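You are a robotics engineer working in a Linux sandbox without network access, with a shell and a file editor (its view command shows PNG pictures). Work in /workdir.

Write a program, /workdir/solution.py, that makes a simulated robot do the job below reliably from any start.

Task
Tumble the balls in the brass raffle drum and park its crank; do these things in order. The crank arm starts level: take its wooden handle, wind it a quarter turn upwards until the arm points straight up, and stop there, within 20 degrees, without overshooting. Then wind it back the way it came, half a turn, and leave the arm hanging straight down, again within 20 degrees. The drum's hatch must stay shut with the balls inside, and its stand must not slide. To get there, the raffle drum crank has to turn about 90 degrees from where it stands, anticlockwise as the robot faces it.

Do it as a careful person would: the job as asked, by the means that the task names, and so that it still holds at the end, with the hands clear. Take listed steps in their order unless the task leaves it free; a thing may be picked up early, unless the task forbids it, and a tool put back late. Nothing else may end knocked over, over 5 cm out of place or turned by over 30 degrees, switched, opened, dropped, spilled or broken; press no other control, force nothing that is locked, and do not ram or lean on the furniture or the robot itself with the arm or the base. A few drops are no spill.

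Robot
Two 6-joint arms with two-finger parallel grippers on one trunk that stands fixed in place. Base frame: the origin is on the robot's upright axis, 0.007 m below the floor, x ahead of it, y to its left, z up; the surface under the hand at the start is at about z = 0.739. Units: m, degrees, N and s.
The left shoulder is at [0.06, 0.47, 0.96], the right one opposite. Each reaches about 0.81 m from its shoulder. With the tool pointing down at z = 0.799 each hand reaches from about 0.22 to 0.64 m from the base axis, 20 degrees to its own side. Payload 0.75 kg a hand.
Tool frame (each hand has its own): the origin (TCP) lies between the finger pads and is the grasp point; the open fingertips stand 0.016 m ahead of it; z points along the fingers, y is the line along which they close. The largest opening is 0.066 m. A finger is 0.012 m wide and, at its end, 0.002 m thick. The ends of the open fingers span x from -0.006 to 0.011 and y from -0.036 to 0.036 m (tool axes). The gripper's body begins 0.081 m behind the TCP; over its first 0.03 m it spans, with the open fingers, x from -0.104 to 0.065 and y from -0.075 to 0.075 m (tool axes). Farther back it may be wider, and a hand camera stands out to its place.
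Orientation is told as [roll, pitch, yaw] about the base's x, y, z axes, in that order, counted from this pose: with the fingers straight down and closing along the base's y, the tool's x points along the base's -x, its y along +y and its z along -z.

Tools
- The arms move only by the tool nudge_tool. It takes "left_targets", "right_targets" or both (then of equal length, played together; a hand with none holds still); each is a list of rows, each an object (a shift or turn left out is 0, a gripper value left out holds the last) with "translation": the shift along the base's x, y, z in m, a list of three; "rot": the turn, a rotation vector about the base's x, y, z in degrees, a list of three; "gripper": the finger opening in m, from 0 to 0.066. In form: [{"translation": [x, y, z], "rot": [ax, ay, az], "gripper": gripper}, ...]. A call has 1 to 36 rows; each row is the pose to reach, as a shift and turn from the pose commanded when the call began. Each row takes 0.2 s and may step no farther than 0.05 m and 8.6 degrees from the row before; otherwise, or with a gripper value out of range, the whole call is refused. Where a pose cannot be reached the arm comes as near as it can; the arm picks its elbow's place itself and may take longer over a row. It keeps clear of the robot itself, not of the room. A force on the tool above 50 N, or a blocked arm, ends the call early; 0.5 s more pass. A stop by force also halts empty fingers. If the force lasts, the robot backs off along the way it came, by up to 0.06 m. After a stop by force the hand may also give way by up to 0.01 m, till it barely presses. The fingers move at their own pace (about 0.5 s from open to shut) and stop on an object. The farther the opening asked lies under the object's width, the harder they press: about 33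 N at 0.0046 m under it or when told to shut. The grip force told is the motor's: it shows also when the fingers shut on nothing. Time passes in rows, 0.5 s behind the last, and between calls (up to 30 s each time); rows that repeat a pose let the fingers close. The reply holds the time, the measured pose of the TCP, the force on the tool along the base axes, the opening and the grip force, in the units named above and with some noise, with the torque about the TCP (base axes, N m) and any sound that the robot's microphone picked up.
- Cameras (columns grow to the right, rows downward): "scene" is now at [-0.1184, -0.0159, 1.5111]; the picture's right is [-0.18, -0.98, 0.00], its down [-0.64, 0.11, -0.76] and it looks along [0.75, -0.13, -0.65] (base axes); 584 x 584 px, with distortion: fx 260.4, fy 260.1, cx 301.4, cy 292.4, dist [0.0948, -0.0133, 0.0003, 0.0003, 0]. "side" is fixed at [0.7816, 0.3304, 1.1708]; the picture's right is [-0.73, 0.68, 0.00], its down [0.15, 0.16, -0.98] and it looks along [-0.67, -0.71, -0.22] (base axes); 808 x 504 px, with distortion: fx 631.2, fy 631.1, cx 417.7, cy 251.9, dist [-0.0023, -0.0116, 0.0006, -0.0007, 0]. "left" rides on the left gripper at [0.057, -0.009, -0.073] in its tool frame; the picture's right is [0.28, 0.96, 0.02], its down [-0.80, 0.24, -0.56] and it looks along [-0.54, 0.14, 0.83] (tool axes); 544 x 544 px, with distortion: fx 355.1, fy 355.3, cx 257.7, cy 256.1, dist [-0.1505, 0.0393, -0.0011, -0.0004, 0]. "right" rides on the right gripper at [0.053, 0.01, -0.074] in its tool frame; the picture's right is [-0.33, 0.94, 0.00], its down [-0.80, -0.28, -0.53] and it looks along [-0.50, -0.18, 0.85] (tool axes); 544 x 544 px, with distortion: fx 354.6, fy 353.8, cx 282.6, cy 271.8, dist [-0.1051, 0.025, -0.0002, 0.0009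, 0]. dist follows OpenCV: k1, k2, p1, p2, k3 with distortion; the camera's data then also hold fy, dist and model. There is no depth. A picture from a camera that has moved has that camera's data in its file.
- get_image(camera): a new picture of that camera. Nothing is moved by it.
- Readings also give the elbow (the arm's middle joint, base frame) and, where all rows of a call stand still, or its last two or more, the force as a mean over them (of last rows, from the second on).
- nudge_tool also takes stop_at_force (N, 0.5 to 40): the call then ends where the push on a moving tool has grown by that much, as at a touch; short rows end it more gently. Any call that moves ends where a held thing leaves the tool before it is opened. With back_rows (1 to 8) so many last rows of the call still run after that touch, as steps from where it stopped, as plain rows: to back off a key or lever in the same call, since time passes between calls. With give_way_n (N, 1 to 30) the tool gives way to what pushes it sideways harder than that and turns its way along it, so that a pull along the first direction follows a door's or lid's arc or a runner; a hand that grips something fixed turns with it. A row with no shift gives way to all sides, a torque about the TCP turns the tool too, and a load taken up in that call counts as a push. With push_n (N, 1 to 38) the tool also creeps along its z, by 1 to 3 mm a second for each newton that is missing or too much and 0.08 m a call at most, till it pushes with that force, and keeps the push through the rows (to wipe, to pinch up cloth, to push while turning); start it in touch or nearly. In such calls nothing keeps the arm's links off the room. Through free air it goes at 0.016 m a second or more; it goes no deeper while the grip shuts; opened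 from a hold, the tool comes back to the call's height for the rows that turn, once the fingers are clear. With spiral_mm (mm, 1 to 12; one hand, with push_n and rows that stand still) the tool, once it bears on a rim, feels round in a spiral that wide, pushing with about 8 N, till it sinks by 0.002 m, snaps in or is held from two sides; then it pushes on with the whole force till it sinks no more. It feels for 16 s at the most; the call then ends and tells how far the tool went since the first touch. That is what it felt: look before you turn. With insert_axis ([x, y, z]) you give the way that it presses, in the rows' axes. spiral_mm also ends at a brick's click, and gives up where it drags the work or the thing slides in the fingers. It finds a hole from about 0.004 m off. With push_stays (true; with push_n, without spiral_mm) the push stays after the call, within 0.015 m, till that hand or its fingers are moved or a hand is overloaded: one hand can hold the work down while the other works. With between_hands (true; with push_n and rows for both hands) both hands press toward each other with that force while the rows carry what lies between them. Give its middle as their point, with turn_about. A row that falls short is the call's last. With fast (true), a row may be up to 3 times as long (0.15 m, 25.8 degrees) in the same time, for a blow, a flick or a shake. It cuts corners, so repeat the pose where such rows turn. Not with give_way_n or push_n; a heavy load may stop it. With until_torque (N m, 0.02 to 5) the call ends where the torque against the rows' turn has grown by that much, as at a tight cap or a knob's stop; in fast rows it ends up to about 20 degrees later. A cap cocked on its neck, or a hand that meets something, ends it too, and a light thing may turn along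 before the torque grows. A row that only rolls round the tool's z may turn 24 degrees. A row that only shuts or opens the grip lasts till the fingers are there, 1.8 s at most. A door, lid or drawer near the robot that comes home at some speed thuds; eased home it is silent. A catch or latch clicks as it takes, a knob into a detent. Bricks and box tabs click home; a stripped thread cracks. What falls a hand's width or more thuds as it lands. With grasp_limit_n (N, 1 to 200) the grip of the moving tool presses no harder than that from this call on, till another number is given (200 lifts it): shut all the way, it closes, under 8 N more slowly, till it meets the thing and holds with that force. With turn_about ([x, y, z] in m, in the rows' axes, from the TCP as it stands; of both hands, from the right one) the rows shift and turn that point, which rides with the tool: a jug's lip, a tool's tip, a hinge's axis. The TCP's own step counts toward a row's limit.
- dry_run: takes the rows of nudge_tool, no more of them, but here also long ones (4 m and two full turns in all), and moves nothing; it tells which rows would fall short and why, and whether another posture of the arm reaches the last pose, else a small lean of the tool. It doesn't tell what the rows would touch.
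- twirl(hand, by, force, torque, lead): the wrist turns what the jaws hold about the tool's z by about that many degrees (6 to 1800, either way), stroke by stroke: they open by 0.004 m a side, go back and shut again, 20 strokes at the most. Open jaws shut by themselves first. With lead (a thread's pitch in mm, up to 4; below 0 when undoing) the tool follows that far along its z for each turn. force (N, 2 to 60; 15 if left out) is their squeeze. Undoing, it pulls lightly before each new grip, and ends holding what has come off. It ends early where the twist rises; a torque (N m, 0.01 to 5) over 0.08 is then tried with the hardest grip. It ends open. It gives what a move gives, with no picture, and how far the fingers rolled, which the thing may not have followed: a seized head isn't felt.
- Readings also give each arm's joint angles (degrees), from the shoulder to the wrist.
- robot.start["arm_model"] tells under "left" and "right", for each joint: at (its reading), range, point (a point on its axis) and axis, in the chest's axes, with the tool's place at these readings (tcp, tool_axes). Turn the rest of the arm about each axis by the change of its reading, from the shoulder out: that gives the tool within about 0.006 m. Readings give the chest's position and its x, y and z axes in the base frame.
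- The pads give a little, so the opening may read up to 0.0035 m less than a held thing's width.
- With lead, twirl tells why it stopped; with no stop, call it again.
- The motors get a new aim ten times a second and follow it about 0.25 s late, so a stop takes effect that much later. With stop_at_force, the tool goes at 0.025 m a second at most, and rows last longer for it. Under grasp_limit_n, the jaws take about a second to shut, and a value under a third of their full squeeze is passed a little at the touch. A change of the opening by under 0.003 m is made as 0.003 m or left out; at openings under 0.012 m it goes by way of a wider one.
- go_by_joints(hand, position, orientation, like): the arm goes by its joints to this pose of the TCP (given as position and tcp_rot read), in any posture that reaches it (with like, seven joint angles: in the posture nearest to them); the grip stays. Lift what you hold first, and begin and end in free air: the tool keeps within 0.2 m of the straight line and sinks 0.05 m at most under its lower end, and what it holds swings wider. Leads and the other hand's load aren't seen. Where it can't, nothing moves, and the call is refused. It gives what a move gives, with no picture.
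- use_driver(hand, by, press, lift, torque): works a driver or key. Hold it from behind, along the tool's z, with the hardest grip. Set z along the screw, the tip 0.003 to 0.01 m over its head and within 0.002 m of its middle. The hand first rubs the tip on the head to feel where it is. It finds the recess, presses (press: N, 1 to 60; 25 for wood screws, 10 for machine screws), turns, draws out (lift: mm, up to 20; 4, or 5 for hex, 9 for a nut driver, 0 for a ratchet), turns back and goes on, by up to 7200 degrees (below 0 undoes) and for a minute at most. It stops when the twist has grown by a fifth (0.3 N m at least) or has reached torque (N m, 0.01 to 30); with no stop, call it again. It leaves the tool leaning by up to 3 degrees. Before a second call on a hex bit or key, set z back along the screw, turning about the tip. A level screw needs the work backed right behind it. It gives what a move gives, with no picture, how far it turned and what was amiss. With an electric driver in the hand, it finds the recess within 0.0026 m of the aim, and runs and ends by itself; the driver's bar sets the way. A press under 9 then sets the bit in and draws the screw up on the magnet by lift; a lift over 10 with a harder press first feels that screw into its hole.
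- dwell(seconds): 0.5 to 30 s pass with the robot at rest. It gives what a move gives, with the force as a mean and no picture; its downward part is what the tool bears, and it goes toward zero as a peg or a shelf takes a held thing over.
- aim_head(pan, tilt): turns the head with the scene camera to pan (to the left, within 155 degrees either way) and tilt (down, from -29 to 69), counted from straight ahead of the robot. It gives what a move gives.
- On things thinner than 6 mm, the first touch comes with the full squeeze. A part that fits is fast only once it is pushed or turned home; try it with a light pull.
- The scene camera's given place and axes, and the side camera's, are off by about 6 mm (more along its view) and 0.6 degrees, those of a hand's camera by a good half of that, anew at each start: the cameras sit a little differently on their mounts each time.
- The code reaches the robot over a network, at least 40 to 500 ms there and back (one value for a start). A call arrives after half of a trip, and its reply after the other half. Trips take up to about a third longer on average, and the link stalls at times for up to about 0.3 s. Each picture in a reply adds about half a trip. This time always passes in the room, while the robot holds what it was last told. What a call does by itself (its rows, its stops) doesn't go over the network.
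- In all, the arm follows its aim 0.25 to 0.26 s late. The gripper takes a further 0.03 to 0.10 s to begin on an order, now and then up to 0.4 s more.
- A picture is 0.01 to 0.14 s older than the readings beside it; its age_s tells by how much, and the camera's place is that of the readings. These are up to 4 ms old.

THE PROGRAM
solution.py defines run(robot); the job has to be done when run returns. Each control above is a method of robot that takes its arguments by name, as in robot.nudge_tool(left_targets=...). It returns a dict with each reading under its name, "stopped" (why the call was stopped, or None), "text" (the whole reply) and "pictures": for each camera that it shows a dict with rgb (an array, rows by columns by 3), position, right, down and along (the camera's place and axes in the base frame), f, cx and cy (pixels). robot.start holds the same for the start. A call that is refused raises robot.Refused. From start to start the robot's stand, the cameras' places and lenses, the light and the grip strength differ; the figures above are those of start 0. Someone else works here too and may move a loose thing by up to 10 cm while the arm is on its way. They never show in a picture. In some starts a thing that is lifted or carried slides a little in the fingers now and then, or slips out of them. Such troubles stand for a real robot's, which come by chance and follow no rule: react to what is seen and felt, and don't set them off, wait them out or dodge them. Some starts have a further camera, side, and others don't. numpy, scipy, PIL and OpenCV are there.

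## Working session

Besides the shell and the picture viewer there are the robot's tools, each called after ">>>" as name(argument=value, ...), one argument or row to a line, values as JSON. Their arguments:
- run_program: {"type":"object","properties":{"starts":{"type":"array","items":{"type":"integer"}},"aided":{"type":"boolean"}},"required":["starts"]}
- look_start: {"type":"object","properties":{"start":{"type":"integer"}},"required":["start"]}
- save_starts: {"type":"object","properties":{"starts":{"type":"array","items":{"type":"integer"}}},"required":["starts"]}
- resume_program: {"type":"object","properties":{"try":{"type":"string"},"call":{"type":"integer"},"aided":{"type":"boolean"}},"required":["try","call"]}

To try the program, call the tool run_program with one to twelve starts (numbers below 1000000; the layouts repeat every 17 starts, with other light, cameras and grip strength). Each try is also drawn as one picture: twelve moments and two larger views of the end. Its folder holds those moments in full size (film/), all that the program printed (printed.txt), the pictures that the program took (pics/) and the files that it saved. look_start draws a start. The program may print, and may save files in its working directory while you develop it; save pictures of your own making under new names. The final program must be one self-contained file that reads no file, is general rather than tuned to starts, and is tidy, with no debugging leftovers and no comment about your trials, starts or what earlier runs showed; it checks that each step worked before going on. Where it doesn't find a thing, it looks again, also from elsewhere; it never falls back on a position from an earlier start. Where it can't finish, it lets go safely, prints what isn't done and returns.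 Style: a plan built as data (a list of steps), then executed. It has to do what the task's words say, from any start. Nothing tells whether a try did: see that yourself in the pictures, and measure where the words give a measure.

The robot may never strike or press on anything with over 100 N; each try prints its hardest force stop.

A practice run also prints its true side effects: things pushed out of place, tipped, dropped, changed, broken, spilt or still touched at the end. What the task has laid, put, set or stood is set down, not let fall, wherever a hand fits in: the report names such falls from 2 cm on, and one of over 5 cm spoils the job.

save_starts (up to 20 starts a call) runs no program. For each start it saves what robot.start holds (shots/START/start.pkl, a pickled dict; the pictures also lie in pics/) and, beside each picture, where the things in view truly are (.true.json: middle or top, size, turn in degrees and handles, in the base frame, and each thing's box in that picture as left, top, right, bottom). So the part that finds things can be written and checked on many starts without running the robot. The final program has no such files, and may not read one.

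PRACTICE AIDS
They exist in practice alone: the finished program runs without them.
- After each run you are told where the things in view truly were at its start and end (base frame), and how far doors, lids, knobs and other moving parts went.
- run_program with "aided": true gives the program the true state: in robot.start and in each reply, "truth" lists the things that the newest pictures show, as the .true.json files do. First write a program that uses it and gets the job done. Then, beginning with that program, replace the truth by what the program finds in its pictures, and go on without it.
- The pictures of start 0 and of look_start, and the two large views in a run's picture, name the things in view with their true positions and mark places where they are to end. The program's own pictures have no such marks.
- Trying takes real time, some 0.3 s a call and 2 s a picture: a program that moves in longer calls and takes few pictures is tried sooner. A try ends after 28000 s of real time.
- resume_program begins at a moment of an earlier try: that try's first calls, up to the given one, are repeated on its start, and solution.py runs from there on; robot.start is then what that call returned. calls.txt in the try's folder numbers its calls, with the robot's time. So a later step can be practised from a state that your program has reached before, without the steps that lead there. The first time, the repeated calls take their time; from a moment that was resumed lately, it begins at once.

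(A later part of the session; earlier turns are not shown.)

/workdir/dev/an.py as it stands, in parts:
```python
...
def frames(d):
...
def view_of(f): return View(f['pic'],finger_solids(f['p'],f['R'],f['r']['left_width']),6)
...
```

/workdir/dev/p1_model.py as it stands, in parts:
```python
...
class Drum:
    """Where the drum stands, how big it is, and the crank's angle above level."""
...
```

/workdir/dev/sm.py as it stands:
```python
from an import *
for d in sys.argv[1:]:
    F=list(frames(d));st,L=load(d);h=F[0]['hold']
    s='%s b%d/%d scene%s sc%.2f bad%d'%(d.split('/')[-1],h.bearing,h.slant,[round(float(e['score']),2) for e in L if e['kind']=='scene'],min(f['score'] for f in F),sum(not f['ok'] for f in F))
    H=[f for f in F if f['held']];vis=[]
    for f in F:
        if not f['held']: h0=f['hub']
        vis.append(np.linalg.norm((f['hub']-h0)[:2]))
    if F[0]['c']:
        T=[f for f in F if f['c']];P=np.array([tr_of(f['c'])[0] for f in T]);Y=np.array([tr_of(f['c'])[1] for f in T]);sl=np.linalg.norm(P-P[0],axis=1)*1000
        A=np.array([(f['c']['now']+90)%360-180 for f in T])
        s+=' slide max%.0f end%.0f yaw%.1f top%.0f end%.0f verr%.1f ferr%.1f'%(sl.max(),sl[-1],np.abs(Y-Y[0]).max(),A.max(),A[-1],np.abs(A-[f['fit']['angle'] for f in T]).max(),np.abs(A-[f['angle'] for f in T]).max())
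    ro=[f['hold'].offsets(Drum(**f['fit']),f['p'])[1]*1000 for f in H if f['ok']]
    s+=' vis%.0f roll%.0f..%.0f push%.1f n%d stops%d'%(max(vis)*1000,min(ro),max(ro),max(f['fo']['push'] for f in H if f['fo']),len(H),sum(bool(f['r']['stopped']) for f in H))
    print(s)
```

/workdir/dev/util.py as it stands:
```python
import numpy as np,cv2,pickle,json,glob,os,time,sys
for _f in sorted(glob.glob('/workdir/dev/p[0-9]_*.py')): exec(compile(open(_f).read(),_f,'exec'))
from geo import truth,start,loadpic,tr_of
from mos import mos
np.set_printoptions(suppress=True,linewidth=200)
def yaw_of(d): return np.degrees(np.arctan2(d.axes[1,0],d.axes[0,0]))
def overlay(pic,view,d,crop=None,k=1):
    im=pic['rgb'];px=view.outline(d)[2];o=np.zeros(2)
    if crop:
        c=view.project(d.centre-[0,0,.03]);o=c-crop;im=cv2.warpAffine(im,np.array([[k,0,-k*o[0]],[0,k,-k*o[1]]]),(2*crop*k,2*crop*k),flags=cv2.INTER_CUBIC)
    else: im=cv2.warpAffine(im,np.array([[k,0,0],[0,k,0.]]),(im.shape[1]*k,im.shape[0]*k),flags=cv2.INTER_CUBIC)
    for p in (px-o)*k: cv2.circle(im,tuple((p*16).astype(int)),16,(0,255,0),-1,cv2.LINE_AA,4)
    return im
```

>>> run_program(
  starts=[0,1,3,5,7,8,9,12,14,15],
  aided=true,
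)

```text
start 0: the program ran to its end; ended at 143 s after 113 calls; force stops 0; side effects: none; picture: runs/010_start0/film.png
truly, at the start (base frame, m): raffle drum crank middle [0.513, -0.212, 0.902], turned to 89.8 degrees (shut 0.0, open 360.0); raffle ball middle [0.571, -0.262, 0.83], turned 130.0 degrees; raffle ball middle [0.541, -0.227, 0.83], turned 130.0 degrees; raffle ball middle [0.595, -0.242, 0.849], turned 130.0 degrees; raffle ball middle [0.565, -0.207, 0.849], turned 130.0 degrees; raffle ball middle [0.511, -0.192, 0.83], turned 130.0 degrees; die middle [0.399, -0.402, 0.747], turned 105.0 degrees; raffle ball middle [0.535, -0.171, 0.849], turned 130.0 degrees; die middle [0.448, -0.443, 0.747], turned 61.0 degrees; raffle drum hatch middle [0.592, -0.154, 0.901], turned to 0.0 degrees (shut 0.0, open 115.0); die middle [0.342, -0.395, 0.747], turned 152.0 degrees; raffle ball middle [0.481, -0.157, 0.831], turned 130.0 degrees; die middle [0.372, -0.301, 0.747], turned -145.0 degrees; raffle ball middle [0.505, -0.136, 0.849], turned 130.0 degrees; die middle [0.393, -0.528, 0.747], turned 80.0 degrees; dice cup middle [0.378, -0.604, 0.782], turned 55.0 degrees
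truly, at the end (base frame, m): raffle drum crank middle [0.521, -0.205, 0.891], turned to 4.6 degrees (shut 0.0, open 360.0); raffle ball middle [0.501, -0.115, 0.854], turned -160.0 degrees; raffle ball middle [0.512, -0.145, 0.837], turned -178.0 degrees; raffle ball middle [0.537, -0.148, 0.863], turned 97.0 degrees; raffle ball middle [0.535, -0.173, 0.837], turned 115.0 degrees; raffle drum hatch middle [0.532, -0.204, 0.988], turned to -0.0 degrees (shut 0.0, open 115.0); raffle ball middle [0.561, -0.176, 0.863], turned 99.0 degrees; die middle [0.372, -0.301, 0.747], turned -145.0 degrees; raffle ball middle [0.559, -0.201, 0.837], turned 132.0 degrees; raffle drum middle [0.526, -0.209, 0.825], turned 130.0 degrees; raffle ball middle [0.583, -0.229, 0.837], turned -140.0 degrees; raffle ball middle [0.606, -0.257, 0.837], turned 34.0 degrees; die middle [0.342, -0.395, 0.747], turned 152.0 degrees; die middle [0.399, -0.402, 0.747], turned 105.0 degrees; dice cup middle [0.378, -0.604, 0.782], turned 55.0 degrees; die middle [0.393, -0.528, 0.747], turned 80.0 degrees
truly, parts that move: raffle drum crank turns from 0 (shut) to 360 (open) degrees: 89.8 at the start, 4.3 to 178.9 on the way, 4.6 at the end; raffle drum hatch turns from 0 (shut) to 115 (open) degrees: 0 at the start, 0 to 0.2 on the way, -0 at the end
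Done: move the hands out of the way (crank at +0 degrees from level).
Done: find the crank (crank at -0 degrees from level).
Done: take the wooden handle (crank at +0 degrees from level).
Done: wind the crank straight up (crank at +88 degrees from level).
Done: wind the crank back to hang straight down (crank at -86 degrees from level).
Done: leave the crank parked, with the hand clear (crank at -86 degrees from level).

start 1: the program ran to its end; ended at 116 s after 115 calls; force stops 0; side effects: none; picture: runs/010_start1/film.png
truly, at the start (base frame, m): raffle drum crank middle [0.633, -0.105, 0.952], turned to 89.8 degrees (shut 0.0, open 360.0); die middle [0.421, -0.31, 0.787], turned 160.0 degrees; raffle ball middle [0.606, -0.043, 0.874], turned 125.0 degrees; die middle [0.47, -0.326, 0.787], turned 165.0 degrees; raffle ball middle [0.632, -0.025, 0.892], turned 125.0 degrees
truly, at the end (base frame, m): raffle drum crank middle [0.642, -0.099, 0.94], turned to 4.1 degrees (shut 0.0, open 360.0); raffle ball middle [0.621, -0.006, 0.882], turned 65.0 degrees; raffle ball middle [0.607, -0.04, 0.884], turned -145.0 degrees; raffle ball middle [0.643, -0.039, 0.882], turned -139.0 degrees; raffle ball middle [0.664, -0.069, 0.882], turned -41.0 degrees; raffle drum hatch middle [0.654, -0.1, 1.043], turned to -0.0 degrees (shut 0.0, open 115.0); raffle ball middle [0.685, -0.099, 0.882], turned -170.0 degrees; raffle drum middle [0.647, -0.104, 0.87], turned 125.0 degrees; raffle ball middle [0.672, -0.133, 0.884], turned 26.0 degrees; raffle ball middle [0.708, -0.133, 0.882], turned -67.0 degrees; die middle [0.442, -0.462, 0.787], turned 98.0 degrees; raffle ball middle [0.729, -0.163, 0.882], turned 173.0 degrees; dice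 cup middle [0.517, -0.53, 0.823], turned 139.0 degrees; die middle [0.421, -0.31, 0.787], turned 160.0 degrees
truly, parts that move: raffle drum crank turns from 0 (shut) to 360 (open) degrees: 89.8 at the start, 4 to 177.4 on the way, 4.1 at the end; raffle drum hatch turns from 0 (shut) to 115 (open) degrees: 0 at the start, 0 to 0.2 on the way, -0 at the end
Done: move the hands out of the way (crank at +0 degrees from level).
Done: find the crank (crank at -1 degrees from level).
Done: take the wooden handle (crank at -4 degrees from level).
Done: wind the crank straight up (crank at +87 degrees from level).
Done: wind the crank back to hang straight down (crank at -87 degrees from level).
Done: leave the crank parked, with the hand clear (crank at -86 degrees from level).

start 3: the program ran to its end; ended at 114 s after 107 calls; force stops 0; side effects: none; picture: runs/010_start3/film.png
truly, at the start (base frame, m): raffle drum crank middle [0.558, -0.174, 0.869], turned to 89.8 degrees (shut 0.0, open 360.0); raffle ball middle [0.547, -0.102, 0.815], turned 133.0 degrees; raffle ball middle [0.525, -0.122, 0.798], turned 133.0 degrees; raffle drum hatch middle [0.633, -0.114, 0.868], turned to 0.0 degrees (shut 0.0, open 115.0); raffle ball middle [0.574, -0.138, 0.812], turned 133.0 degrees; raffle ball middle [0.55, -0.16, 0.802], turned 133.0 degrees; die middle [0.403, -0.316, 0.718], turned -165.0 degrees; raffle ball middle [0.586, -0.188, 0.798], turned 133.0 degrees; die middle [0.405, -0.367, 0.718], turned 108.0 degrees; raffle ball middle [0.607, -0.168, 0.814], turned 133.0 degrees; raffle ball middle [0.617, -0.221, 0.798], turned 133.0 degrees; raffle ball middle [0.638, -0.201, 0.814], turned 133.0 degrees; die middle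 [0.499, -0.367, 0.718], turned -156.0 degrees; die middle [0.372, -0.461, 0.718], turned 52.0 degrees; raffle drum middle [0.571, -0.171, 0.794], turned 133.0 degrees; die middle [0.46, -0.466, 0.718], turned 145.0 degrees
truly, at the end (base frame, m): raffle drum crank middle [0.567, -0.166, 0.858], turned to 4.4 degrees (shut 0.0, open 360.0); raffle ball middle [0.559, -0.11, 0.805], turned 91.0 degrees; raffle ball middle [0.584, -0.114, 0.827], turned -135.0 degrees; raffle drum hatch middle [0.578, -0.165, 0.952], turned to -0.0 degrees (shut 0.0, open 115.0); raffle ball middle [0.608, -0.164, 0.805], turned 151.0 degrees; raffle drum middle [0.572, -0.17, 0.794], turned 132.0 degrees; raffle ball middle [0.632, -0.165, 0.829], turned 151.0 degrees; die middle [0.403, -0.316, 0.718], turned -165.0 degrees; raffle ball middle [0.631, -0.189, 0.805], turned -7.0 degrees; raffle ball middle [0.654, -0.214, 0.805], turned -154.0 degrees; die middle [0.405, -0.367, 0.718], turned 108.0 degrees; die middle [0.499, -0.367, 0.718], turned -156.0 degrees
truly, parts that move: raffle drum crank turns from 0 (shut) to 360 (open) degrees: 89.8 at the start, 4.4 to 178.4 on the way, 4.4 at the end; raffle drum hatch turns from 0 (shut) to 115 (open) degrees: 0 at the start, 0 to 0.2 on the way, -0 at the end
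Done: move the hands out of the way (crank at +0 degrees from level).
Done: find the crank (crank at -1 degrees from level).
Done: take the wooden handle (crank at -1 degrees from level).
Done: wind the crank straight up (crank at +88 degrees from level).
Done: wind the crank back to hang straight down (crank at -91 degrees from level).
Done: leave the crank parked, with the hand clear (crank at -86 degrees from level).

start 5: the program ran to its end; ended at 125 s after 117 calls; force stops 0; side effects: none; picture: runs/010_start5/film.png
truly, at the start (base frame, m): raffle drum crank middle [0.705, 0.218, 0.985], turned to 89.7 degrees (shut 0.0, open 360.0)
truly, at the end (base frame, m): raffle drum crank middle [0.714, 0.227, 0.973], turned to 1.9 degrees (shut 0.0, open 360.0); raffle ball middle [0.681, 0.261, 0.918], turned 124.0 degrees; raffle ball middle [0.717, 0.284, 0.916], turned -142.0 degrees; raffle ball middle [0.708, 0.227, 0.918], turned 146.0 degrees; raffle drum hatch middle [0.723, 0.224, 1.081], turned to -0.0 degrees (shut 0.0, open 115.0); raffle ball middle [0.743, 0.251, 0.916], turned 93.0 degrees; raffle drum middle [0.719, 0.221, 0.9], turned 128.0 degrees; raffle ball middle [0.769, 0.217, 0.916], turned -90.0 degrees; raffle ball middle [0.806, 0.169, 0.916], turned 37.0 degrees
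truly, parts that move: raffle drum crank turns from 0 (shut) to 360 (open) degrees: 89.7 at the start, 1.5 to 174.7 on the way, 1.9 at the end; raffle drum hatch turns from 0 (shut) to 115 (open) degrees: 0 at the start, 0 to 0.2 on the way, -0 at the end
Done: move the hands out of the way (crank at +0 degrees from level).
Done: find the crank (crank at -0 degrees from level).
Done: take the wooden handle (crank at -0 degrees from level).
Done: wind the crank straight up (crank at +88 degrees from level).
Done: wind the crank back to hang straight down (crank at -90 degrees from level).
Done: leave the crank parked, with the hand clear (crank at -88 degrees from level).

start 7: the program ran to its end; ended at 117 s after 113 calls; force stops 0; side effects: none; picture: runs/010_start7/film.png
truly, at the start (base frame, m): raffle drum crank middle [0.579, -0.14, 0.904], turned to 89.8 degrees (shut 0.0, open 360.0); raffle ball middle [0.535, -0.093, 0.832], turned 145.0 degrees; die middle [0.436, -0.199, 0.748], turned -122.0 degrees; raffle ball middle [0.553, -0.067, 0.851], turned 145.0 degrees; die middle [0.408, -0.277, 0.748], turned 154.0 degrees; raffle ball middle [0.573, -0.12, 0.832], turned 145.0 degrees; raffle ball middle [0.591, -0.094, 0.851], turned 145.0 degrees; die middle [0.45, -0.319, 0.748], turned 146.0 degrees; raffle ball middle [0.611, -0.147, 0.832], turned 145.0 degrees; raffle drum hatch middle [0.642, -0.063, 0.903], turned to 0.0 degrees (shut 0.0, open 115.0); raffle ball middle [0.629, -0.121, 0.851], turned 145.0 degrees; die middle [0.512, -0.318, 0.748], turned 176.0 degrees; die middle [0.427, -0.401, 0.748], turned 92.0 degrees; raffle ball middle [0.646, -0.179, 0.835], turned 145.0 degrees; raffle ball middle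 [0.666, -0.15, 0.849], turned 145.0 degrees; raffle drum middle [0.591, -0.134, 0.826], turned 145.0 degrees
truly, at the end (base frame, m): raffle drum crank middle [0.586, -0.129, 0.893], turned to 0.3 degrees (shut 0.0, open 360.0); raffle ball middle [0.498, -0.111, 0.842], turned -111.0 degrees; raffle ball middle [0.54, -0.053, 0.841], turned -71.0 degrees; raffle ball middle [0.528, -0.133, 0.842], turned 115.0 degrees; die middle [0.436, -0.199, 0.748], turned -122.0 degrees; raffle ball middle [0.562, -0.154, 0.842], turned -157.0 degrees; raffle drum hatch middle [0.592, -0.132, 0.991], turned to -0.0 degrees (shut 0.0, open 115.0); die middle [0.408, -0.277, 0.748], turned 154.0 degrees; raffle ball middle [0.6, -0.159, 0.842], turned -156.0 degrees; raffle drum middle [0.591, -0.133, 0.826], turned 144.0 degrees; raffle ball middle [0.616, -0.193, 0.842], turned 172.0 degrees; raffle ball middle [0.637, -0.161, 0.842], turned -16.0 degrees; die middle [0.45, -0.319, 0.748], turned 146.0 degrees; die middle [0.512, -0.318, 0.748], turned 176.0 degrees; raffle ball middle [0.659, -0.192, 0.842], turned -69.0 degrees; die middle [0.427, -0.401, 0.748], turned 92.0 degrees
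truly, parts that move: raffle drum crank turns from 0 (shut) to 360 (open) degrees: 89.8 at the start, 0.3 to 177.6 on the way, 0.3 at the end; raffle drum hatch turns from 0 (shut) to 115 (open) degrees: 0 at the start, 0 to 0.2 on the way, -0 at the end
Done: move the hands out of the way (crank at +0 degrees from level).
Done: find the crank (crank at +1 degrees from level).
Done: take the wooden handle (crank at +0 degrees from level).
Done: wind the crank straight up (crank at +88 degrees from level).
Done: wind the crank back to hang straight down (crank at -88 degrees from level).
Done: leave the crank parked, with the hand clear (crank at -90 degrees from level).

start 8: the program ran to its end; ended at 144 s after 115 calls; force stops 0; side effects: none; picture: runs/010_start8/film.png
truly, at the start (base frame, m): raffle drum crank middle [0.615, -0.069, 0.868], turned to 89.8 degrees (shut 0.0, open 360.0); black pawn middle [0.515, -0.642, 0.745], turned 168.0 degrees; black rook middle [0.524, -0.601, 0.745], turned 168.0 degrees; black pawn middle [0.556, -0.651, 0.745], turned 168.0 degrees; white pawn middle [0.471, -0.846, 0.745], turned -12.0 degrees; black knight middle [0.564, -0.61, 0.749], turned 168.0 degrees; white pawn middle [0.512, -0.855, 0.745], turned -12.0 degrees; black pawn middle [0.596, -0.66, 0.745], turned 168.0 degrees; black bishop middle [0.605, -0.619, 0.751], turned 168.0 degrees; dice cup middle [0.539, -0.471, 0.752], turned 45.0 degrees; white pawn middle [0.553, -0.864, 0.745], turned -12.0 degrees; black pawn middle [0.637, -0.668, 0.745], turned 168.0 degrees; black king middle [0.646, -0.628, 0.76], turned 168.0 degrees; white rook middle [0.508, -0.936, 0.745], turned 2.0 degrees; die middle [0.439, -0.409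, 0.718], turned 124.0 degrees; white pawn middle [0.593, -0.873, 0.745], turned -12.0 degrees
truly, at the end (base frame, m): raffle drum crank middle [0.626, -0.068, 0.857], turned to 2.3 degrees (shut 0.0, open 360.0); raffle ball middle [0.654, 0.014, 0.806], turned 147.0 degrees; raffle ball middle [0.625, -0.007, 0.807], turned -151.0 degrees; raffle ball middle [0.656, -0.024, 0.806], turned -21.0 degrees; raffle drum hatch middle [0.631, -0.074, 0.952], turned to -0.0 degrees (shut 0.0, open 115.0); raffle ball middle [0.658, -0.062, 0.806], turned 117.0 degrees; raffle ball middle [0.631, -0.085, 0.807], turned -142.0 degrees; raffle drum middle [0.626, -0.075, 0.793], turned 93.0 degrees; raffle ball middle [0.661, -0.104, 0.806], turned -22.0 degrees; raffle ball middle [0.663, -0.14, 0.806], turned 169.0 degrees; raffle ball middle [0.634, -0.161, 0.807], turned 8.0 degrees
truly, parts that move: raffle drum crank turns from 0 (shut) to 360 (open) degrees: 89.8 at the start, 2.3 to 176.8 on the way, 2.3 at the end; raffle drum hatch turns from 0 (shut) to 115 (open) degrees: 0 at the start, 0 to 0.2 on the way, -0 at the end
Done: move the hands out of the way (crank at +0 degrees from level).
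Done: find the crank (crank at -0 degrees from level).
Done: take the wooden handle (crank at +0 degrees from level).
Done: wind the crank straight up (crank at +87 degrees from level).
Done: wind the crank back to hang straight down (crank at -87 degrees from level).
Done: leave the crank parked, with the hand clear (crank at -87 degrees from level).

start 9: the program ran to its end; ended at 133 s after 119 calls; force stops 0; side effects: none; picture: runs/010_start9/film.png
truly, at the start (base frame, m): raffle drum crank middle [0.671, 0.287, 1.0], turned to 89.8 degrees (shut 0.0, open 360.0)
truly, at the end (base frame, m): raffle drum crank middle [0.679, 0.294, 0.987], turned to 6.7 degrees (shut 0.0, open 360.0); raffle ball middle [0.682, 0.366, 0.942], turned -71.0 degrees; raffle ball middle [0.693, 0.331, 0.926], turned -178.0 degrees; raffle drum hatch middle [0.695, 0.296, 1.095], turned to -0.0 degrees (shut 0.0, open 115.0); raffle ball middle [0.721, 0.328, 0.954], turned 169.0 degrees; raffle ball middle [0.716, 0.299, 0.926], turned -15.0 degrees; raffle drum middle [0.685, 0.289, 0.914], turned 127.0 degrees; raffle ball middle [0.746, 0.291, 0.951], turned 30.0 degrees; raffle ball middle [0.746, 0.26, 0.926], turned 137.0 degrees; raffle ball middle [0.769, 0.228, 0.926], turned -167.0 degrees
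truly, parts that move: raffle drum crank turns from 0 (shut) to 360 (open) degrees: 89.8 at the start, 4.1 to 179 on the way, 6.7 at the end; raffle drum hatch turns from 0 (shut) to 115 (open) degrees: 0 at the start, 0 to 0.2 on the way, -0 at the end
Done: move the hands out of the way (crank at +0 degrees from level).
Done: find the crank (crank at +0 degrees from level).
Done: take the wooden handle (crank at -0 degrees from level).
Done: wind the crank straight up (crank at +88 degrees from level).
Done: wind the crank back to hang straight down (crank at -86 degrees from level).
Done: leave the crank parked, with the hand clear (crank at -83 degrees from level).

start 12: the program ran to its end; ended at 124 s after 131 calls; force stops 0; side effects: none; picture: runs/010_start12/film.png
truly, at the start (base frame, m): raffle drum crank middle [0.613, -0.175, 0.958], turned to 89.8 degrees (shut 0.0, open 360.0); dice cup middle [0.384, -0.635, 0.831], turned 85.0 degrees; die middle [0.472, -0.537, 0.791], turned 114.0 degrees; die middle [0.398, -0.423, 0.791], turned 124.0 degrees
truly, at the end (base frame, m): raffle drum crank middle [0.625, -0.169, 0.946], turned to 6.0 degrees (shut 0.0, open 360.0); raffle ball middle [0.648, -0.077, 0.887], turned 93.0 degrees; raffle ball middle [0.652, -0.116, 0.887], turned 11.0 degrees; raffle ball middle [0.671, -0.142, 0.909], turned 122.0 degrees; raffle drum hatch middle [0.638, -0.175, 1.051], turned to -0.0 degrees (shut 0.0, open 115.0); raffle ball middle [0.659, -0.172, 0.887], turned 54.0 degrees; raffle ball middle [0.681, -0.189, 0.915], turned -142.0 degrees; raffle drum middle [0.627, -0.176, 0.875], turned 97.0 degrees; raffle ball middle [0.663, -0.211, 0.887], turned -67.0 degrees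; raffle ball middle [0.682, -0.237, 0.909], turned -171.0 degrees; dice cup middle [0.384, -0.635, 0.831], turned 85.0 degrees; die middle [0.398, -0.423, 0.791], turned 124.0 degrees; die middle [0.369, -0.373, 0.791], turned 139.0 degrees; raffle ball middle [0.67, -0.268, 0.887], turned 1.0 degrees; die middle [0.465, -0.397, 0.791], turned 164.0 degrees; die middle [0.472, -0.537, 0.791], turned 114.0 degrees
truly, parts that move: raffle drum crank turns from 0 (shut) to 360 (open) degrees: 89.8 at the start, 5.1 to 178 on the way, 6 at the end; raffle drum hatch turns from 0 (shut) to 115 (open) degrees: 0 at the start, 0 to 0.3 on the way, -0 at the end
Done: move the hands out of the way (crank at +0 degrees from level).
Done: find the crank (crank at -0 degrees from level).
Done: take the wooden handle (crank at +1 degrees from level).
Done: wind the crank straight up (crank at +89 degrees from level).
Done: wind the crank back to hang straight down (crank at -87 degrees from level).
Done: leave the crank parked, with the hand clear (crank at -83 degrees from level).

start 14: the program ran to its end; ended at 112 s after 107 calls; force stops 0; side effects: none; picture: runs/010_start14/film.png
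truly, at the start (base frame, m): raffle drum crank middle [0.537, 0.341, 0.874], turned to 89.9 degrees (shut 0.0, open 360.0); raffle ball middle [0.509, 0.397, 0.802], turned 126.0 degrees; raffle ball middle [0.559, 0.377, 0.818], turned 126.0 degrees; raffle ball middle [0.536, 0.36, 0.802], turned 126.0 degrees; raffle drum hatch middle [0.618, 0.392, 0.873], turned to 0.0 degrees (shut 0.0, open 115.0); raffle ball middle [0.586, 0.341, 0.818], turned 126.0 degrees; raffle ball middle [0.563, 0.324, 0.802], turned 126.0 degrees; raffle ball middle [0.613, 0.304, 0.818], turned 126.0 degrees; raffle ball middle [0.59, 0.287, 0.802], turned 126.0 degrees; raffle drum middle [0.55, 0.342, 0.798], turned 126.0 degrees
truly, at the end (base frame, m): raffle drum crank middle [0.543, 0.348, 0.863], turned to 2.9 degrees (shut 0.0, open 360.0); raffle ball middle [0.521, 0.434, 0.81], turned 127.0 degrees; raffle ball middle [0.541, 0.407, 0.81], turned -34.0 degrees; raffle ball middle [0.566, 0.394, 0.828], turned 0.0 degrees; raffle drum hatch middle [0.552, 0.347, 0.958], turned to -0.0 degrees (shut 0.0, open 115.0); raffle ball middle [0.571, 0.367, 0.81], turned 61.0 degrees; raffle ball middle [0.593, 0.363, 0.834], turned 127.0 degrees; raffle ball middle [0.59, 0.341, 0.81], turned 118.0 degrees; raffle drum middle [0.548, 0.343, 0.798], turned 127.0 degrees; raffle ball middle [0.61, 0.314, 0.81], turned 88.0 degrees; raffle ball middle [0.635, 0.298, 0.825], turned 97.0 degrees
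truly, parts that move: raffle drum crank turns from 0 (shut) to 360 (open) degrees: 89.9 at the start, 2.9 to 178.2 on the way, 2.9 at the end; raffle drum hatch turns from 0 (shut) to 115 (open) degrees: 0 at the start, 0 to 0.2 on the way, -0 at the end
Done: move the hands out of the way (crank at +0 degrees from level).
Done: find the crank (crank at -0 degrees from level).
Done: take the wooden handle (crank at +0 degrees from level).
Done: wind the crank straight up (crank at +87 degrees from level).
Done: wind the crank back to hang straight down (crank at -87 degrees from level).
Done: leave the crank parked, with the hand clear (crank at -87 degrees from level).

start 15: the program ran to its end; ended at 154 s after 122 calls; force stops 0; side effects: none; picture: runs/010_start15/film.png
truly, at the start (base frame, m): raffle drum crank middle [0.669, -0.06, 0.909], turned to 89.8 degrees (shut 0.0, open 360.0); die middle [0.489, -0.151, 0.753], turned -177.0 degrees; die middle [0.491, -0.262, 0.753], turned 148.0 degrees; die middle [0.563, -0.203, 0.753], turned -159.0 degrees
truly, at the end (base frame, m): raffle drum crank middle [0.677, -0.057, 0.898], turned to 9.1 degrees (shut 0.0, open 360.0); raffle ball middle [0.694, 0.017, 0.86], turned 160.0 degrees; raffle ball middle [0.688, -0.01, 0.84], turned -121.0 degrees; raffle drum hatch middle [0.695, -0.056, 0.995], turned to -0.0 degrees (shut 0.0, open 115.0); raffle ball middle [0.701, -0.041, 0.84], turned 16.0 degrees; raffle ball middle [0.714, -0.072, 0.84], turned 23.0 degrees; raffle drum middle [0.681, -0.062, 0.832], turned 113.0 degrees; raffle ball middle [0.727, -0.104, 0.84], turned -114.0 degrees; die middle [0.489, -0.151, 0.753], turned -177.0 degrees; raffle ball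 middle [0.74, -0.135, 0.84], turned 129.0 degrees; raffle ball middle [0.76, -0.127, 0.866], turned -45.0 degrees; die middle [0.563, -0.203, 0.753], turned -159.0 degrees
truly, parts that move: raffle drum crank turns from 0 (shut) to 360 (open) degrees: 89.8 at the start, 7 to 179.9 on the way, 9.1 at the end; raffle drum hatch turns from 0 (shut) to 115 (open) degrees: 0 at the start, 0 to 0.2 on the way, -0 at the end
Done: move the hands out of the way (crank at +0 degrees from level).
Done: find the crank (crank at -1 degrees from level).
Done: take the wooden handle (crank at +0 degrees from level).
Done: wind the crank straight up (crank at +87 degrees from level).
Trying to wind the crank back to hang straight down: the handle slid along the fingers.
Done: wind the crank back to hang straight down (crank at -87 degrees from level).
Done: leave the crank parked, with the hand clear (crank at -81 degrees from level).
```

```bash
cd /workdir/dev; export OMP_NUM_THREADS=1; python sm.py ../runs/010*
```

```text
010_start0 b65/40 scene[0.66] sc0.62 bad0 slide max1 end1 yaw0.4 top89 end-85 verr1.0 ferr2.4 vis2 roll-1..27 push4.0 n41 stops4
010_start1 b25/40 scene[0.65] sc0.64 bad0 slide max0 end0 yaw0.0 top87 end-86 verr1.3 ferr1.9 vis3 roll1..15 push2.9 n42 stops0
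010_start12 b45/30 scene[0.64] sc0.61 bad0 slide max5 end5 yaw1.1 top88 end-84 verr2.0 ferr2.3 vis5 roll0..16 push10.0 n50 stops0
010_start14 b105/40 scene[0.6] sc0.64 bad0 slide max3 end2 yaw0.9 top88 end-87 verr1.7 ferr5.0 vis5 roll3..33 push2.7 n38 stops3
010_start15 b85/35 scene[0.64, 0.66] sc0.68 bad0 slide max1 end1 yaw0.0 top90 end-81 verr0.8 ferr5.4 vis5 roll-13..35 push2.5 n33 stops6
010_start3 b65/40 scene[0.66] sc0.65 bad1 slide max1 end1 yaw0.8 top88 end-86 verr19.1 ferr7.7 vis3 roll2..31 push2.9 n38 stops2
010_start5 b75/35 scene[0.69] sc0.60 bad0 slide max3 end1 yaw0.3 top84 end-88 verr0.9 ferr3.9 vis5 roll-1..24 push5.1 n43 stops2
010_start7 b65/35 scene[0.64] sc0.62 bad0 slide max1 end1 yaw0.3 top87 end-90 verr0.9 ferr2.1 vis3 roll-2..22 push3.7 n41 stops1
010_start8 b45/35 scene[0.59] sc0.67 bad0 slide max1 end1 yaw0.0 top87 end-88 verr0.9 ferr1.9 vis2 roll2..22 push4.1 n42 stops0
010_start9 b65/35 scene[0.64] sc0.62 bad0 slide max1 end1 yaw0.0 top89 end-83 verr1.0 ferr2.4 vis2 roll-2..10 push7.2 n44 stops0
```

```bash
cd /workdir/dev; export OMP_NUM_THREADS=1; python an.py ../runs/010_start12 | cut -c1-3,22-46,68-150 | sed -n '26,100p' | tr -s ' '; echo; python an.py ../runs/010_start15 | cut -c1-3,15-38,68-150 | sed -n '5,100p'| tr -s ' '; echo; python an.py ../runs/010_start3 | cut -c1-3,8-38,68-150 | tail -14| tr -s ' '
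```

```text
24 8 f 34.9 T 36.2 slide[2 11] udn[1 1 2] w21.1 miss[ 2 -1 1] F0.0 g4/3 
25 1 f 28.3 T 29.4 slide[2 02] udn[1 1 2] w20.9 miss[ 2 -1 1] F0.0 g3/3 
26 6 f 24.5 T 25.3 slide[2 11] udn[1 1 3] w20.7 miss[ 2 -2 5] F0.0 g2/3 
27 9 f 19.4 T 19.7 slide[2 11] udn[2 1 2] w20.7 miss[ 1 -1 3] F0.6 g2/3 
28 9 f 11.8 T 11.9 slide[2 1 udn[2 1 2] w20.9 miss[0 0 1] F1.0 g3/3 
29 2 f 4.3 T 5.0 slide[2 1 udn[3 2 2] w20.3 miss[ 0 -1 1] F0.6 g2/4 
30 0 f -1.3 T -1.1 slide[2 1 udn[3 2 3] w20.3 miss[-1 -1 2] F0.5 g3/4 
31 3 f -6.6 T -6.6 slide[2 1 udn[3 3 3] w20.0 miss[-1 -1 3] F0.6 g2/4 
32 5 f-11.3 T-12.3 slide[2 1 udn[4 3 2] w20.2 miss[-1 0 3] F1.0 g3/4 
33 1 f-17.6 T-18.1 slide[2 0 udn[4 4 2] w20.0 miss[-2 0 3] F1.2 g2/4 
34 6 f-22.9 T-24.1 slide[2 1 udn[4 4 3] w19.6 miss[-2 0 3] F1.3 g3/5 
35 7 f-29.0 T-29.7 slide[2 0 udn[5 5 2] w19.4 miss[-2 0 3] F1.3 g3/5 
36 5 f-32.6 T-33.8 slide[2 0 udn[5 6 3] w19.3 miss[-2 2 5] F1.6 g3/5 
37 8 f-36.2 T-37.3 slide[2 1 udn[5 6 3] w19.1 miss[-3 2 5] F2.2 g7/5 
38 3 f-40.6 T-41.2 slide[2 0 udn[5 7 3] w19.1 miss[-2 2 5] F2.8 g6/6 
39 6 f-43.7 T-44.5 slide[2 1 udn[4 7 2] w18.7 miss[-2 3 5] F3.4 g6/6 
40 9 f-45.8 T-46.7 slide[2 1 udn[5 8 2] w18.7 miss[-3 4 7] F4.1 g5/7 
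41 5 f-48.0 T-48.9 slide[2 0 udn[4 8 2] w18.7 miss[-2 4 6] F5.2 g7/8 
42 6 f-48.4 T-49.5 slide[2 1 udn[4 8 3] w18.5 miss[-2 6 7] F6.3 g6/8 
43 8 f-48.8 T-49.7 slide[2 0 udn[4 8 2] w18.5 miss[-2 7 8] F7.6 g10/9 
44 6 f-49.9 T-50.6 slide[2 2 udn[4 9 2] w18.5 miss[-1 6 7] F9.1 g10/10 
45 2 f-51.2 T-52.1 slide[2 2 udn[4 9 2] w18.5 miss[0 5 7] F10.0 g10/11 
46 2 f-53.8 T-54.2 slide[2 3 udn[4 9 2] w18.5 miss[0 5 6] F10.0 g10/11 
47 7 f-56.7 T-56.6 slide[2 3 udn[ 3 10 2] w18.4 miss[0 5 5] F10.0 g10/10 
48 2 f-59.1 T-59.0 slide[2 3 udn[ 4 10 3] w18.4 miss[0 5 5] F10.0 g8/10 
49 1 f-62.8 T-62.2 slide[2 4 udn[ 4 11 3] w18.0 miss[1 4 4] F10.0 g8/10 
50 8 f-66.5 T-65.7 slide[2 4 udn[ 4 11 2] w17.8 miss[1 4 4] F10.0 g7/10 
51 6 f-71.8 T-70.4 slide[2 4 udn[ 4 12 2] w17.8 miss[2 3 2] F10.0 g7/9 
52 2 f-77.5 T-75.7 slide[2 4 udn[ 4 13 2] w17.5 miss[2 2 1] F10.0 g6/9 
53 6 f-83.5 T-81.4 slide[2 4 udn[ 4 15 2] w17.1 miss[2 2 0] F10.0 g6/8 
54 7 f-87.2 T-84.9 slide[4 41] udn[ 4 16 2] w16.9 miss[ 2 1 -1] F10.0 g6/7 
55 1 f-83.1 T-84.0 slide[4 5 udn[-133 -132 -15]w66.1 miss[-1 -2 11] F0.0 g0/0 

 3 a 0.1 f 0.1 T -0.2 s udn[0 4 1] w66.1 miss[ 0 1 -1] F0.0 g0/0 
 4 a 0.2 f 0.2 T 0.2 s udn[ 2 4 -1] w18.9 
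 5 a 6.5 f 5.7 T 6.5 s udn[ 2 4 -1] w18.9 miss[ 0 1 -3] F2.0 g3/5 
 6 a 11.2 f 11.4 T 11.3 s1] udn[ 3 3 -1] w18.9 miss[ 0 2 -4] F1.9 g4/5 
 7 a 16.8 f 16.8 T 16.8 s1] udn[ 3 3 -1] w19.2 miss[ 0 2 -3] F2.3 g4/5 
 8 a 23.2 f 23.2 T 23.2 s1] udn[ 3 2 -1] w19.2 miss[-1 2 -2] F2.5 g5/5 
 9 a 29.9 f 29.5 T 30.5 s2] udn[ 3 2 -1] w19.2 miss[-1 2 -2] F2.5 g5/5 
10 a 37.3 f 36.7 T 38.1 s2] udn[ 3 2 -1] w19.2 miss[-1 3 -1] F2.4 g5/5 
11 a 45.6 f 44.2 T 46.3 s2] udn[ 3 3 -1] w18.9 miss[-1 2 0] F2.3 g3/4 
12 a 53.9 f 52.1 T 54.5 s2] udn[ 4 4 -1] w18.9 miss[-1 2 0] F1.9 g3/4 
13 a 62.9 f 60.5 T 63.4 s3] udn[ 3 7 -2] w17.8 miss[-1 1 0] F1.5 g4/3 the held 
14 a 69.4 f 66.7 T 69.9 s3] udn[ 4 10 -1] w17.5 miss[-1 3 -2] F1.0 g2/3 
15 a 71.4 f 68.9 T 71.8 s3] udn[ 3 13 -2] w16.4 miss[ 0 7 -3] F1.1 g4/3 the held 
16 a 80.7 f 78.0 T 81.2 s3] udn[ 1 19 -2] w15.0 miss[ 2 -1 -4] F2.2 g3/3 the held 
17 a 89.4 f 87.3 T 89.9 s3] udn[ 2 25 -2] w13.6 miss[ 1 -1 -4] F1.6 g3/3 the held 
18 a 78.1 f 76.2 T 78.6 s3] udn[ 4 30 -2] w12.6 miss[-1 3 -3] F2.0 g4/3 the held 
19 a 67.9 f 67.6 T 68.4 s3] udn[ 4 31 -3] w12.3 miss[-1 2 -1] F1.0 g2/3 
20 a 62.0 f 61.3 T 62.5 s2] udn[ 4 35 -3] w11.5 miss[ 0 -2 -2] F0.4 g12/3 the held 
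21 a 62.0 f 62.0 T 62.6 s udn[-115 41 71]w65.5 miss[-1 1 2] F0.0 g0/0 
22 a 62.0 f 62.0 T 62.6 s udn[-67 -24 -4] w65.5 miss[1 0 0] F0.0 g0/0 
23 a 62.1 f 62.1 T 62.6 s udn[-35 -16 1] w65.5 miss[ 1 0 -1] F0.0 g0/0 
24 a 62.5 f 62.5 T 62.6 s udn[ 1 -9 0] w65.5 miss[-1 0 0] F0.0 g0/0 
25 a 61.5 f 61.5 T 61.6 s udn[ 2 -8 -1] w21.3 
26 a 49.1 f 49.8 T 49.8 s udn[ 2 -7 -1] w21.3 miss[ 0 2 -3] F2.0 g5/4 
27 a 39.7 f 41.0 T 40.1 s udn[ 2 -7 -2] w21.0 miss[ 0 0 -1] F0.9 g5/4 
28 a 31.0 f 32.7 T 31.6 s1] udn[ 1 -8 -1] w21.3 miss[ 1 -1 0] F0.1 g5/4 
29 a 21.4 f 22.9 T 22.0 s1] udn[ 1 -9 -1] w21.0 miss[ 1 -2 -1] F0.0 g4/4 
30 a 12.4 f 13.2 T 12.6 s2] udn[ 0 -10 -1] w21.3 miss[ 1 -2 1] F0.0 g5/4 
31 a 2.8 f 3.1 T 2.7 s3] udn[ 0 -11 -1] w21.0 miss[ 1 -3 1] F0.0 g4/4 
32 a -7.4 f -7.8 T -7.6 s3] udn[ 1 -13 -1] w21.3 miss[ 1 -4 2] F0.0 g5/4 
33 a-16.6 f-18.8 T-16.8 s3] udn[ 1 -13 -1] w21.3 miss[ 1 -3 2] F0.0 g4/4 
34 a-23.9 f-28.2 T-24.3 s3] udn[ 2 -12 -1] w21.3 miss[ 0 -3 3] F0.0 g6/4 
35 a-30.8 f-35.3 T-31.2 s3] udn[ 3 -11 -1] w21.3 miss[ 0 -1 4] F0.0 g4/4 
36 a-38.8 f-43.8 T-39.1 s3] udn[ 3 -9 -2] w21.3 miss[ 0 -1 3] F0.0 g5/4 
37 a-47.6 f-52.9 T-47.6 s3] udn[ 3 -8 -2] w21.3 miss[ 0 -1 2] F0.0 g5/4 
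38 a-56.6 f-61.7 T-56.4 s3] udn[ 3 -7 -2] w21.3 miss[ 0 -1 1] F0.0 g5/3 
39 a-65.8 f-70.6 T-65.2 s2] udn[ 3 -5 -1] w21.3 miss[0 0 0] F0.0 g5/3 
40 a-73.0 f-77.6 T-72.7 s2] udn[ 4 -4 -1] w21.3 miss[0 1 0] F0.0 g4/3 
41 a-80.7 f-84.8 T-80.3 s2] udn[ 4 -2 -1] w21.3 miss[-1 1 -2] F0.0 g5/3 
42 a-83.4 f-87.3 T-83.0 s2] udn[ 4 -2 -1] w21.0 miss[ 0 2 -1] F0.0 g4/3 
43 a-80.6 f-80.6 T-80.9 s udn[-135 -110 50]w66.1 miss[-1 2 5] F0.0 g0/0 

30 sc0.69 a -8.9 f -8.3 T -8.8 s udn[ 1 24 -3] w13.3 miss[-1 -1 -1] F0.0 g6/7 
31 sc0.70 a-15.0 f-14.7 T-15.4 s udn[ 1 25 -3] w13.3 miss[-1 -1 1] F0.0 g6/8 
32 sc0.73 a-24.9 f-24.9 T-24.5 s udn[-1 26 -3] w12.9 miss[ 0 -2 -3] F0.0 g6/8 
33 sc0.73 a-32.5 f-33.1 T-32.2 s udn[ 0 28 -3] w12.6 miss[-1 -1 -1] F0.0 g6/8 
34 sc0.75 a-42.3 f-41.7 T-40.8 s udn[ 0 28 -1] w12.3 miss[-1 -2 -1] F0.0 g6/8 
35 sc0.75 a-49.3 f-49.2 T-48.0 s udn[ 0 29 -2] w12.3 miss[-1 0 0] F0.0 g5/7 
36 sc0.78 a-54.5 f-56.1 T-54.1 s1] udn[ 0 31 -5] w11.9 miss[0 0 0] F0.0 g4/7 
37 sc0.74 a-73.8 f-62.1 T-60.5 s1] udn[-1 22 4] w11.5 miss[0 1 0] F0.0 g7/6 
38 sc0.75 a-79.0 f-73.0 T-65.3 s1] udn[-3 23 5] w11.5 miss[ 3 5 -6] F0.0 g6/6 
39 sc0.74 a-88.5 f-77.4 T-70.5 s0] udn[-3 23 10] w11.2 miss[ 3 4 -6] F0.6 g7/6 
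40 sc0.76 a-88.9 f-81.2 T-74.7 s0] udn[-3 27 7] w11.2 miss[ 4 5 -8] F0.9 g5/5 
41 sc0.76! a-96.7 f-83.2 T-77.6 s0] udn[-3 25 12] w11.2 miss[ 4 5 -5] F2.0 g6/5 
42 sc0.74 a-101.5 f-91.0 T-84.1 udn[-3 27 11] w11.5 miss[ 2 -3 -4] F2.9 g6/5 
43 sc0.70 a-85.6 f-85.6 T-85.6 s udn[-135 -129 29]w65.8 miss[-1 2 5] F0.0 g0/0 
```

```bash
cd /workdir/dev; export OMP_NUM_THREADS=1; python - <<'E'
from an import *
o=[]
for d,idx in (('010_start3',(8,30,38,42)),('010_start15',(12,14,17,20))):
    F=list(frames('../runs/'+d));o+=[overlay(F[i]['pic'],view_of(F[i]),Drum(**F[i]['fit'])) for i in idx]
mos(o,'/workdir/pics/m.png',4,400)
F=list(frames('../runs/010_start12'))
for f in F[30:55:3]: print(round(f['angle']),f['r']['left_joint angles'],f['r']['left_ft_force'],f['r']['left_position'],f['r']['left_elbow'])
E
python an.py ../runs/010_start3 0| cut -c1-3,15-38,72-150 | sed -n '5,30p' | awk 'NR%2==1'| tr -s ' ';python an.py ../runs/010_start14 0| cut -c1-3,15-38,72-150 | sed -n '5,50p' | awk 'NR%2==1'| tr -s ' '; python - <<'E'
from an import *
o=[]
for d,idx in (('010_start3',(8,30,38,42)),('010_start15',(12,14,17,20))):
    F=list(frames('../runs/'+d));o+=[overlay(F[i]['pic'],view_of(F[i]),Drum(**F[i]['fit'])) for i in idx]
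mos(o,'/workdir/pics/m.png',4,400)
E
```

```text
-1 [41.7, 38.8, 0.0, 77.9, -76.5, -20.0, 15.7] [0.7, -0.2, 5.6] [0.5214, -0.0301, 0.9516] [0.235, 0.3139, 1.1559]
-18 [41.4, 41.4, 0.0, 77.6, -69.8, -21.1, 8.3] [-14.8, 14.4, 6.4] [0.5261, -0.0307, 0.9312] [0.2429, 0.309, 1.1449]
-33 [40.5, 44.6, 0.0, 75.5, -68.5, -22.4, 6.6] [-13.1, 11.9, 6.9] [0.5359, -0.0297, 0.9128] [0.2521, 0.306, 1.1322]
-44 [39.7, 47.0, 0.0, 73.1, -70.2, -22.7, 7.6] [-16.0, 11.3, 6.1] [0.5458, -0.0283, 0.9013] [0.26, 0.304, 1.1209]
-48 [39.2, 48.2, 0.0, 71.8, -70.7, -23.4, 8.2] [-10.4, 0.6, 7.5] [0.5509, -0.0274, 0.8965] [0.2641, 0.304, 1.1159]
-51 [38.9, 48.5, 0.0, 71.7, -70.2, -23.5, 7.9] [-15.1, 2.2, 8.3] [0.554, -0.0248, 0.8943] [0.266, 0.3043, 1.1142]
-59 [38.3, 50.0, 0.0, 69.8, -72.1, -23.7, 9.6] [-14.1, 1.4, 8.5] [0.5618, -0.0231, 0.8881] [0.2712, 0.304, 1.1071]
-72 [37.1, 52.7, 0.0, 65.9, -75.9, -24.2, 12.7] [-18.5, 5.1, 6.7] [0.5763, -0.0201, 0.8804] [0.279, 0.304, 1.094]
-87 [35.6, 56.5, 0.0, 59.6, -83.0, -25.1, 19.8] [-21.1, 6.8, 2.6] [0.5961, -0.0168, 0.8737] [0.2899, 0.3048, 1.0759]
 3 a 0.7 f 0.7 T -0.2 s udn[-1 0 -1] w66.1 miss[1 0 0] F0.0 g0/0 
 5 a 5.4 f 3.9 T 5.0 s udn[ 0 2 -3] w18.9 miss[ 0 0 -4] F2.0 g3/5 
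 7 a 18.4 f 17.9 T 18.6 s udn[ 0 2 -3] w18.5 miss[-1 0 -1] F2.3 g3/4 
 9 a 35.1 f 35.5 T 36.0 s udn[ 0 2 -3] w18.5 miss[ 0 -1 0] F1.4 g3/4 
11 a 47.2 f 47.8 T 47.9 s udn[-1 2 -3] w18.5 miss[ 0 1 -1] F1.1 g2/3 
13 a 58.2 f 58.4 T 58.6 s udn[-1 2 -3] w18.5 miss[ 0 2 -1] F1.5 g3/3 
15 a 73.8 f 72.6 T 73.0 s udn[ 0 2 -2] w18.5 miss[-1 1 1] F1.5 g3/3 
17 a 86.2 f 85.6 T 85.9 s udn[ 0 3 -2] w18.2 miss[-1 3 0] F0.9 g1/3 
19 a 74.4 f 75.1 T 74.6 s udn[-2 5 -3] w17.5 miss[ 0 5 -3] F2.0 g4/3 
21 a 58.7 f 57.9 T 58.3 s udn[-2 11 -2] w16.4 miss[ 1 -2 -3] F0.0 g4/3 the held 
23 a 42.0 f 41.7 T 42.5 s udn[-1 16 -3] w15.4 miss[ 0 -2 -2] F0.0 g3/3 the held 
25 a 25.7 f 25.5 T 26.3 s udn[ 0 19 -3] w14.3 miss[ 0 -1 -3] F0.0 g3/5 
27 a 11.2 f 10.6 T 10.9 s udn[ 1 22 -3] w14.0 miss[ 0 -1 -2] F0.0 g5/6 
 3 a -0.2 f -0.2 T -0.1 s udn[-1 8 0] w66.0 miss[ 1 0 -2] F0.0 g0/0 
 5 a 10.4 f 9.3 T 10.7 s udn[ 0 8 -2] w16.6 miss[0 0 1] F2.0 g4/5 
 7 a 32.4 f 29.3 T 33.3 s udn[ 0 12 -3] w15.6 miss[ 1 0 -3] F0.0 g5/6 
 9 a 45.6 f 44.1 T 46.4 s udn[ 0 12 -2] w15.8 miss[ 1 2 -4] F0.0 g6/7 
11 a 57.7 f 55.7 T 58.2 s udn[ 0 12 -3] w15.8 miss[ 1 2 -4] F0.3 g6/6 
13 a 66.7 f 64.8 T 67.0 s udn[ 0 10 -2] w16.1 miss[ 2 4 -5] F0.7 g7/5 
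15 a 76.7 f 75.4 T 77.0 s udn[ 0 9 -3] w16.6 miss[ 1 3 -4] F1.7 g7/4 
17 a 86.2 f 85.8 T 86.6 s udn[ 0 7 -3] w16.8 miss[ 2 2 -3] F2.5 g4/4 
19 a 77.2 f 76.4 T 77.5 s udn[ 0 6 -3] w17.0 miss[ 2 3 -2] F2.0 g4/3 
21 a 60.0 f 56.3 T 60.5 s udn[ 0 3 -2] w17.8 miss[2 1 0] F0.0 g4/4 
23 a 44.7 f 41.0 T 45.2 s udn[ 1 4 -2] w17.3 miss[1 1 2] F0.0 g3/4 
25 a 32.4 f 29.7 T 33.1 s udn[ 2 8 -3] w16.8 miss[-1 2 3] F0.2 g3/4 the held 
27 a 13.6 f 12.5 T 13.9 s udn[ 2 12 -3] w17.0 miss[ 0 2 -2] F0.0 g4/4 
29 a -2.8 f -2.8 T -2.9 s udn[ 2 15 -4] w16.6 miss[ 0 0 -1] F0.0 g2/4 
31 a-16.9 f-15.8 T-16.9 s udn[ 0 18 -3] w14.4 miss[ 1 0 -1] F0.3 g2/4 
33 a-33.7 f-33.2 T-34.0 s udn[ 1 22 -3] w13.7 miss[ 0 0 -2] F0.0 g2/3 
35 a-48.7 f-47.7 T-48.5 s udn[-1 25 -2] w13.2 miss[1 1 0] F0.0 g3/3 the held 
37 a-61.8 f-61.5 T-61.7 s udn[-1 28 -3] w12.2 miss[ 1 2 -1] F0.0 g9/3 
39 a-74.5 f-73.6 T-73.8 s udn[ 0 30 -2] w12.0 miss[ 1 2 -1] F0.2 g3/3 
41 a-87.1 f-85.6 T-85.8 s udn[ 0 33 -2] w11.5 miss[ 1 3 -1] F0.2 g2/3 
43 a-86.8 f-86.8 T-87.1 s udn[-133 -88 78]w66.0 miss[-1 0 0] F0.0 g0/0 
```

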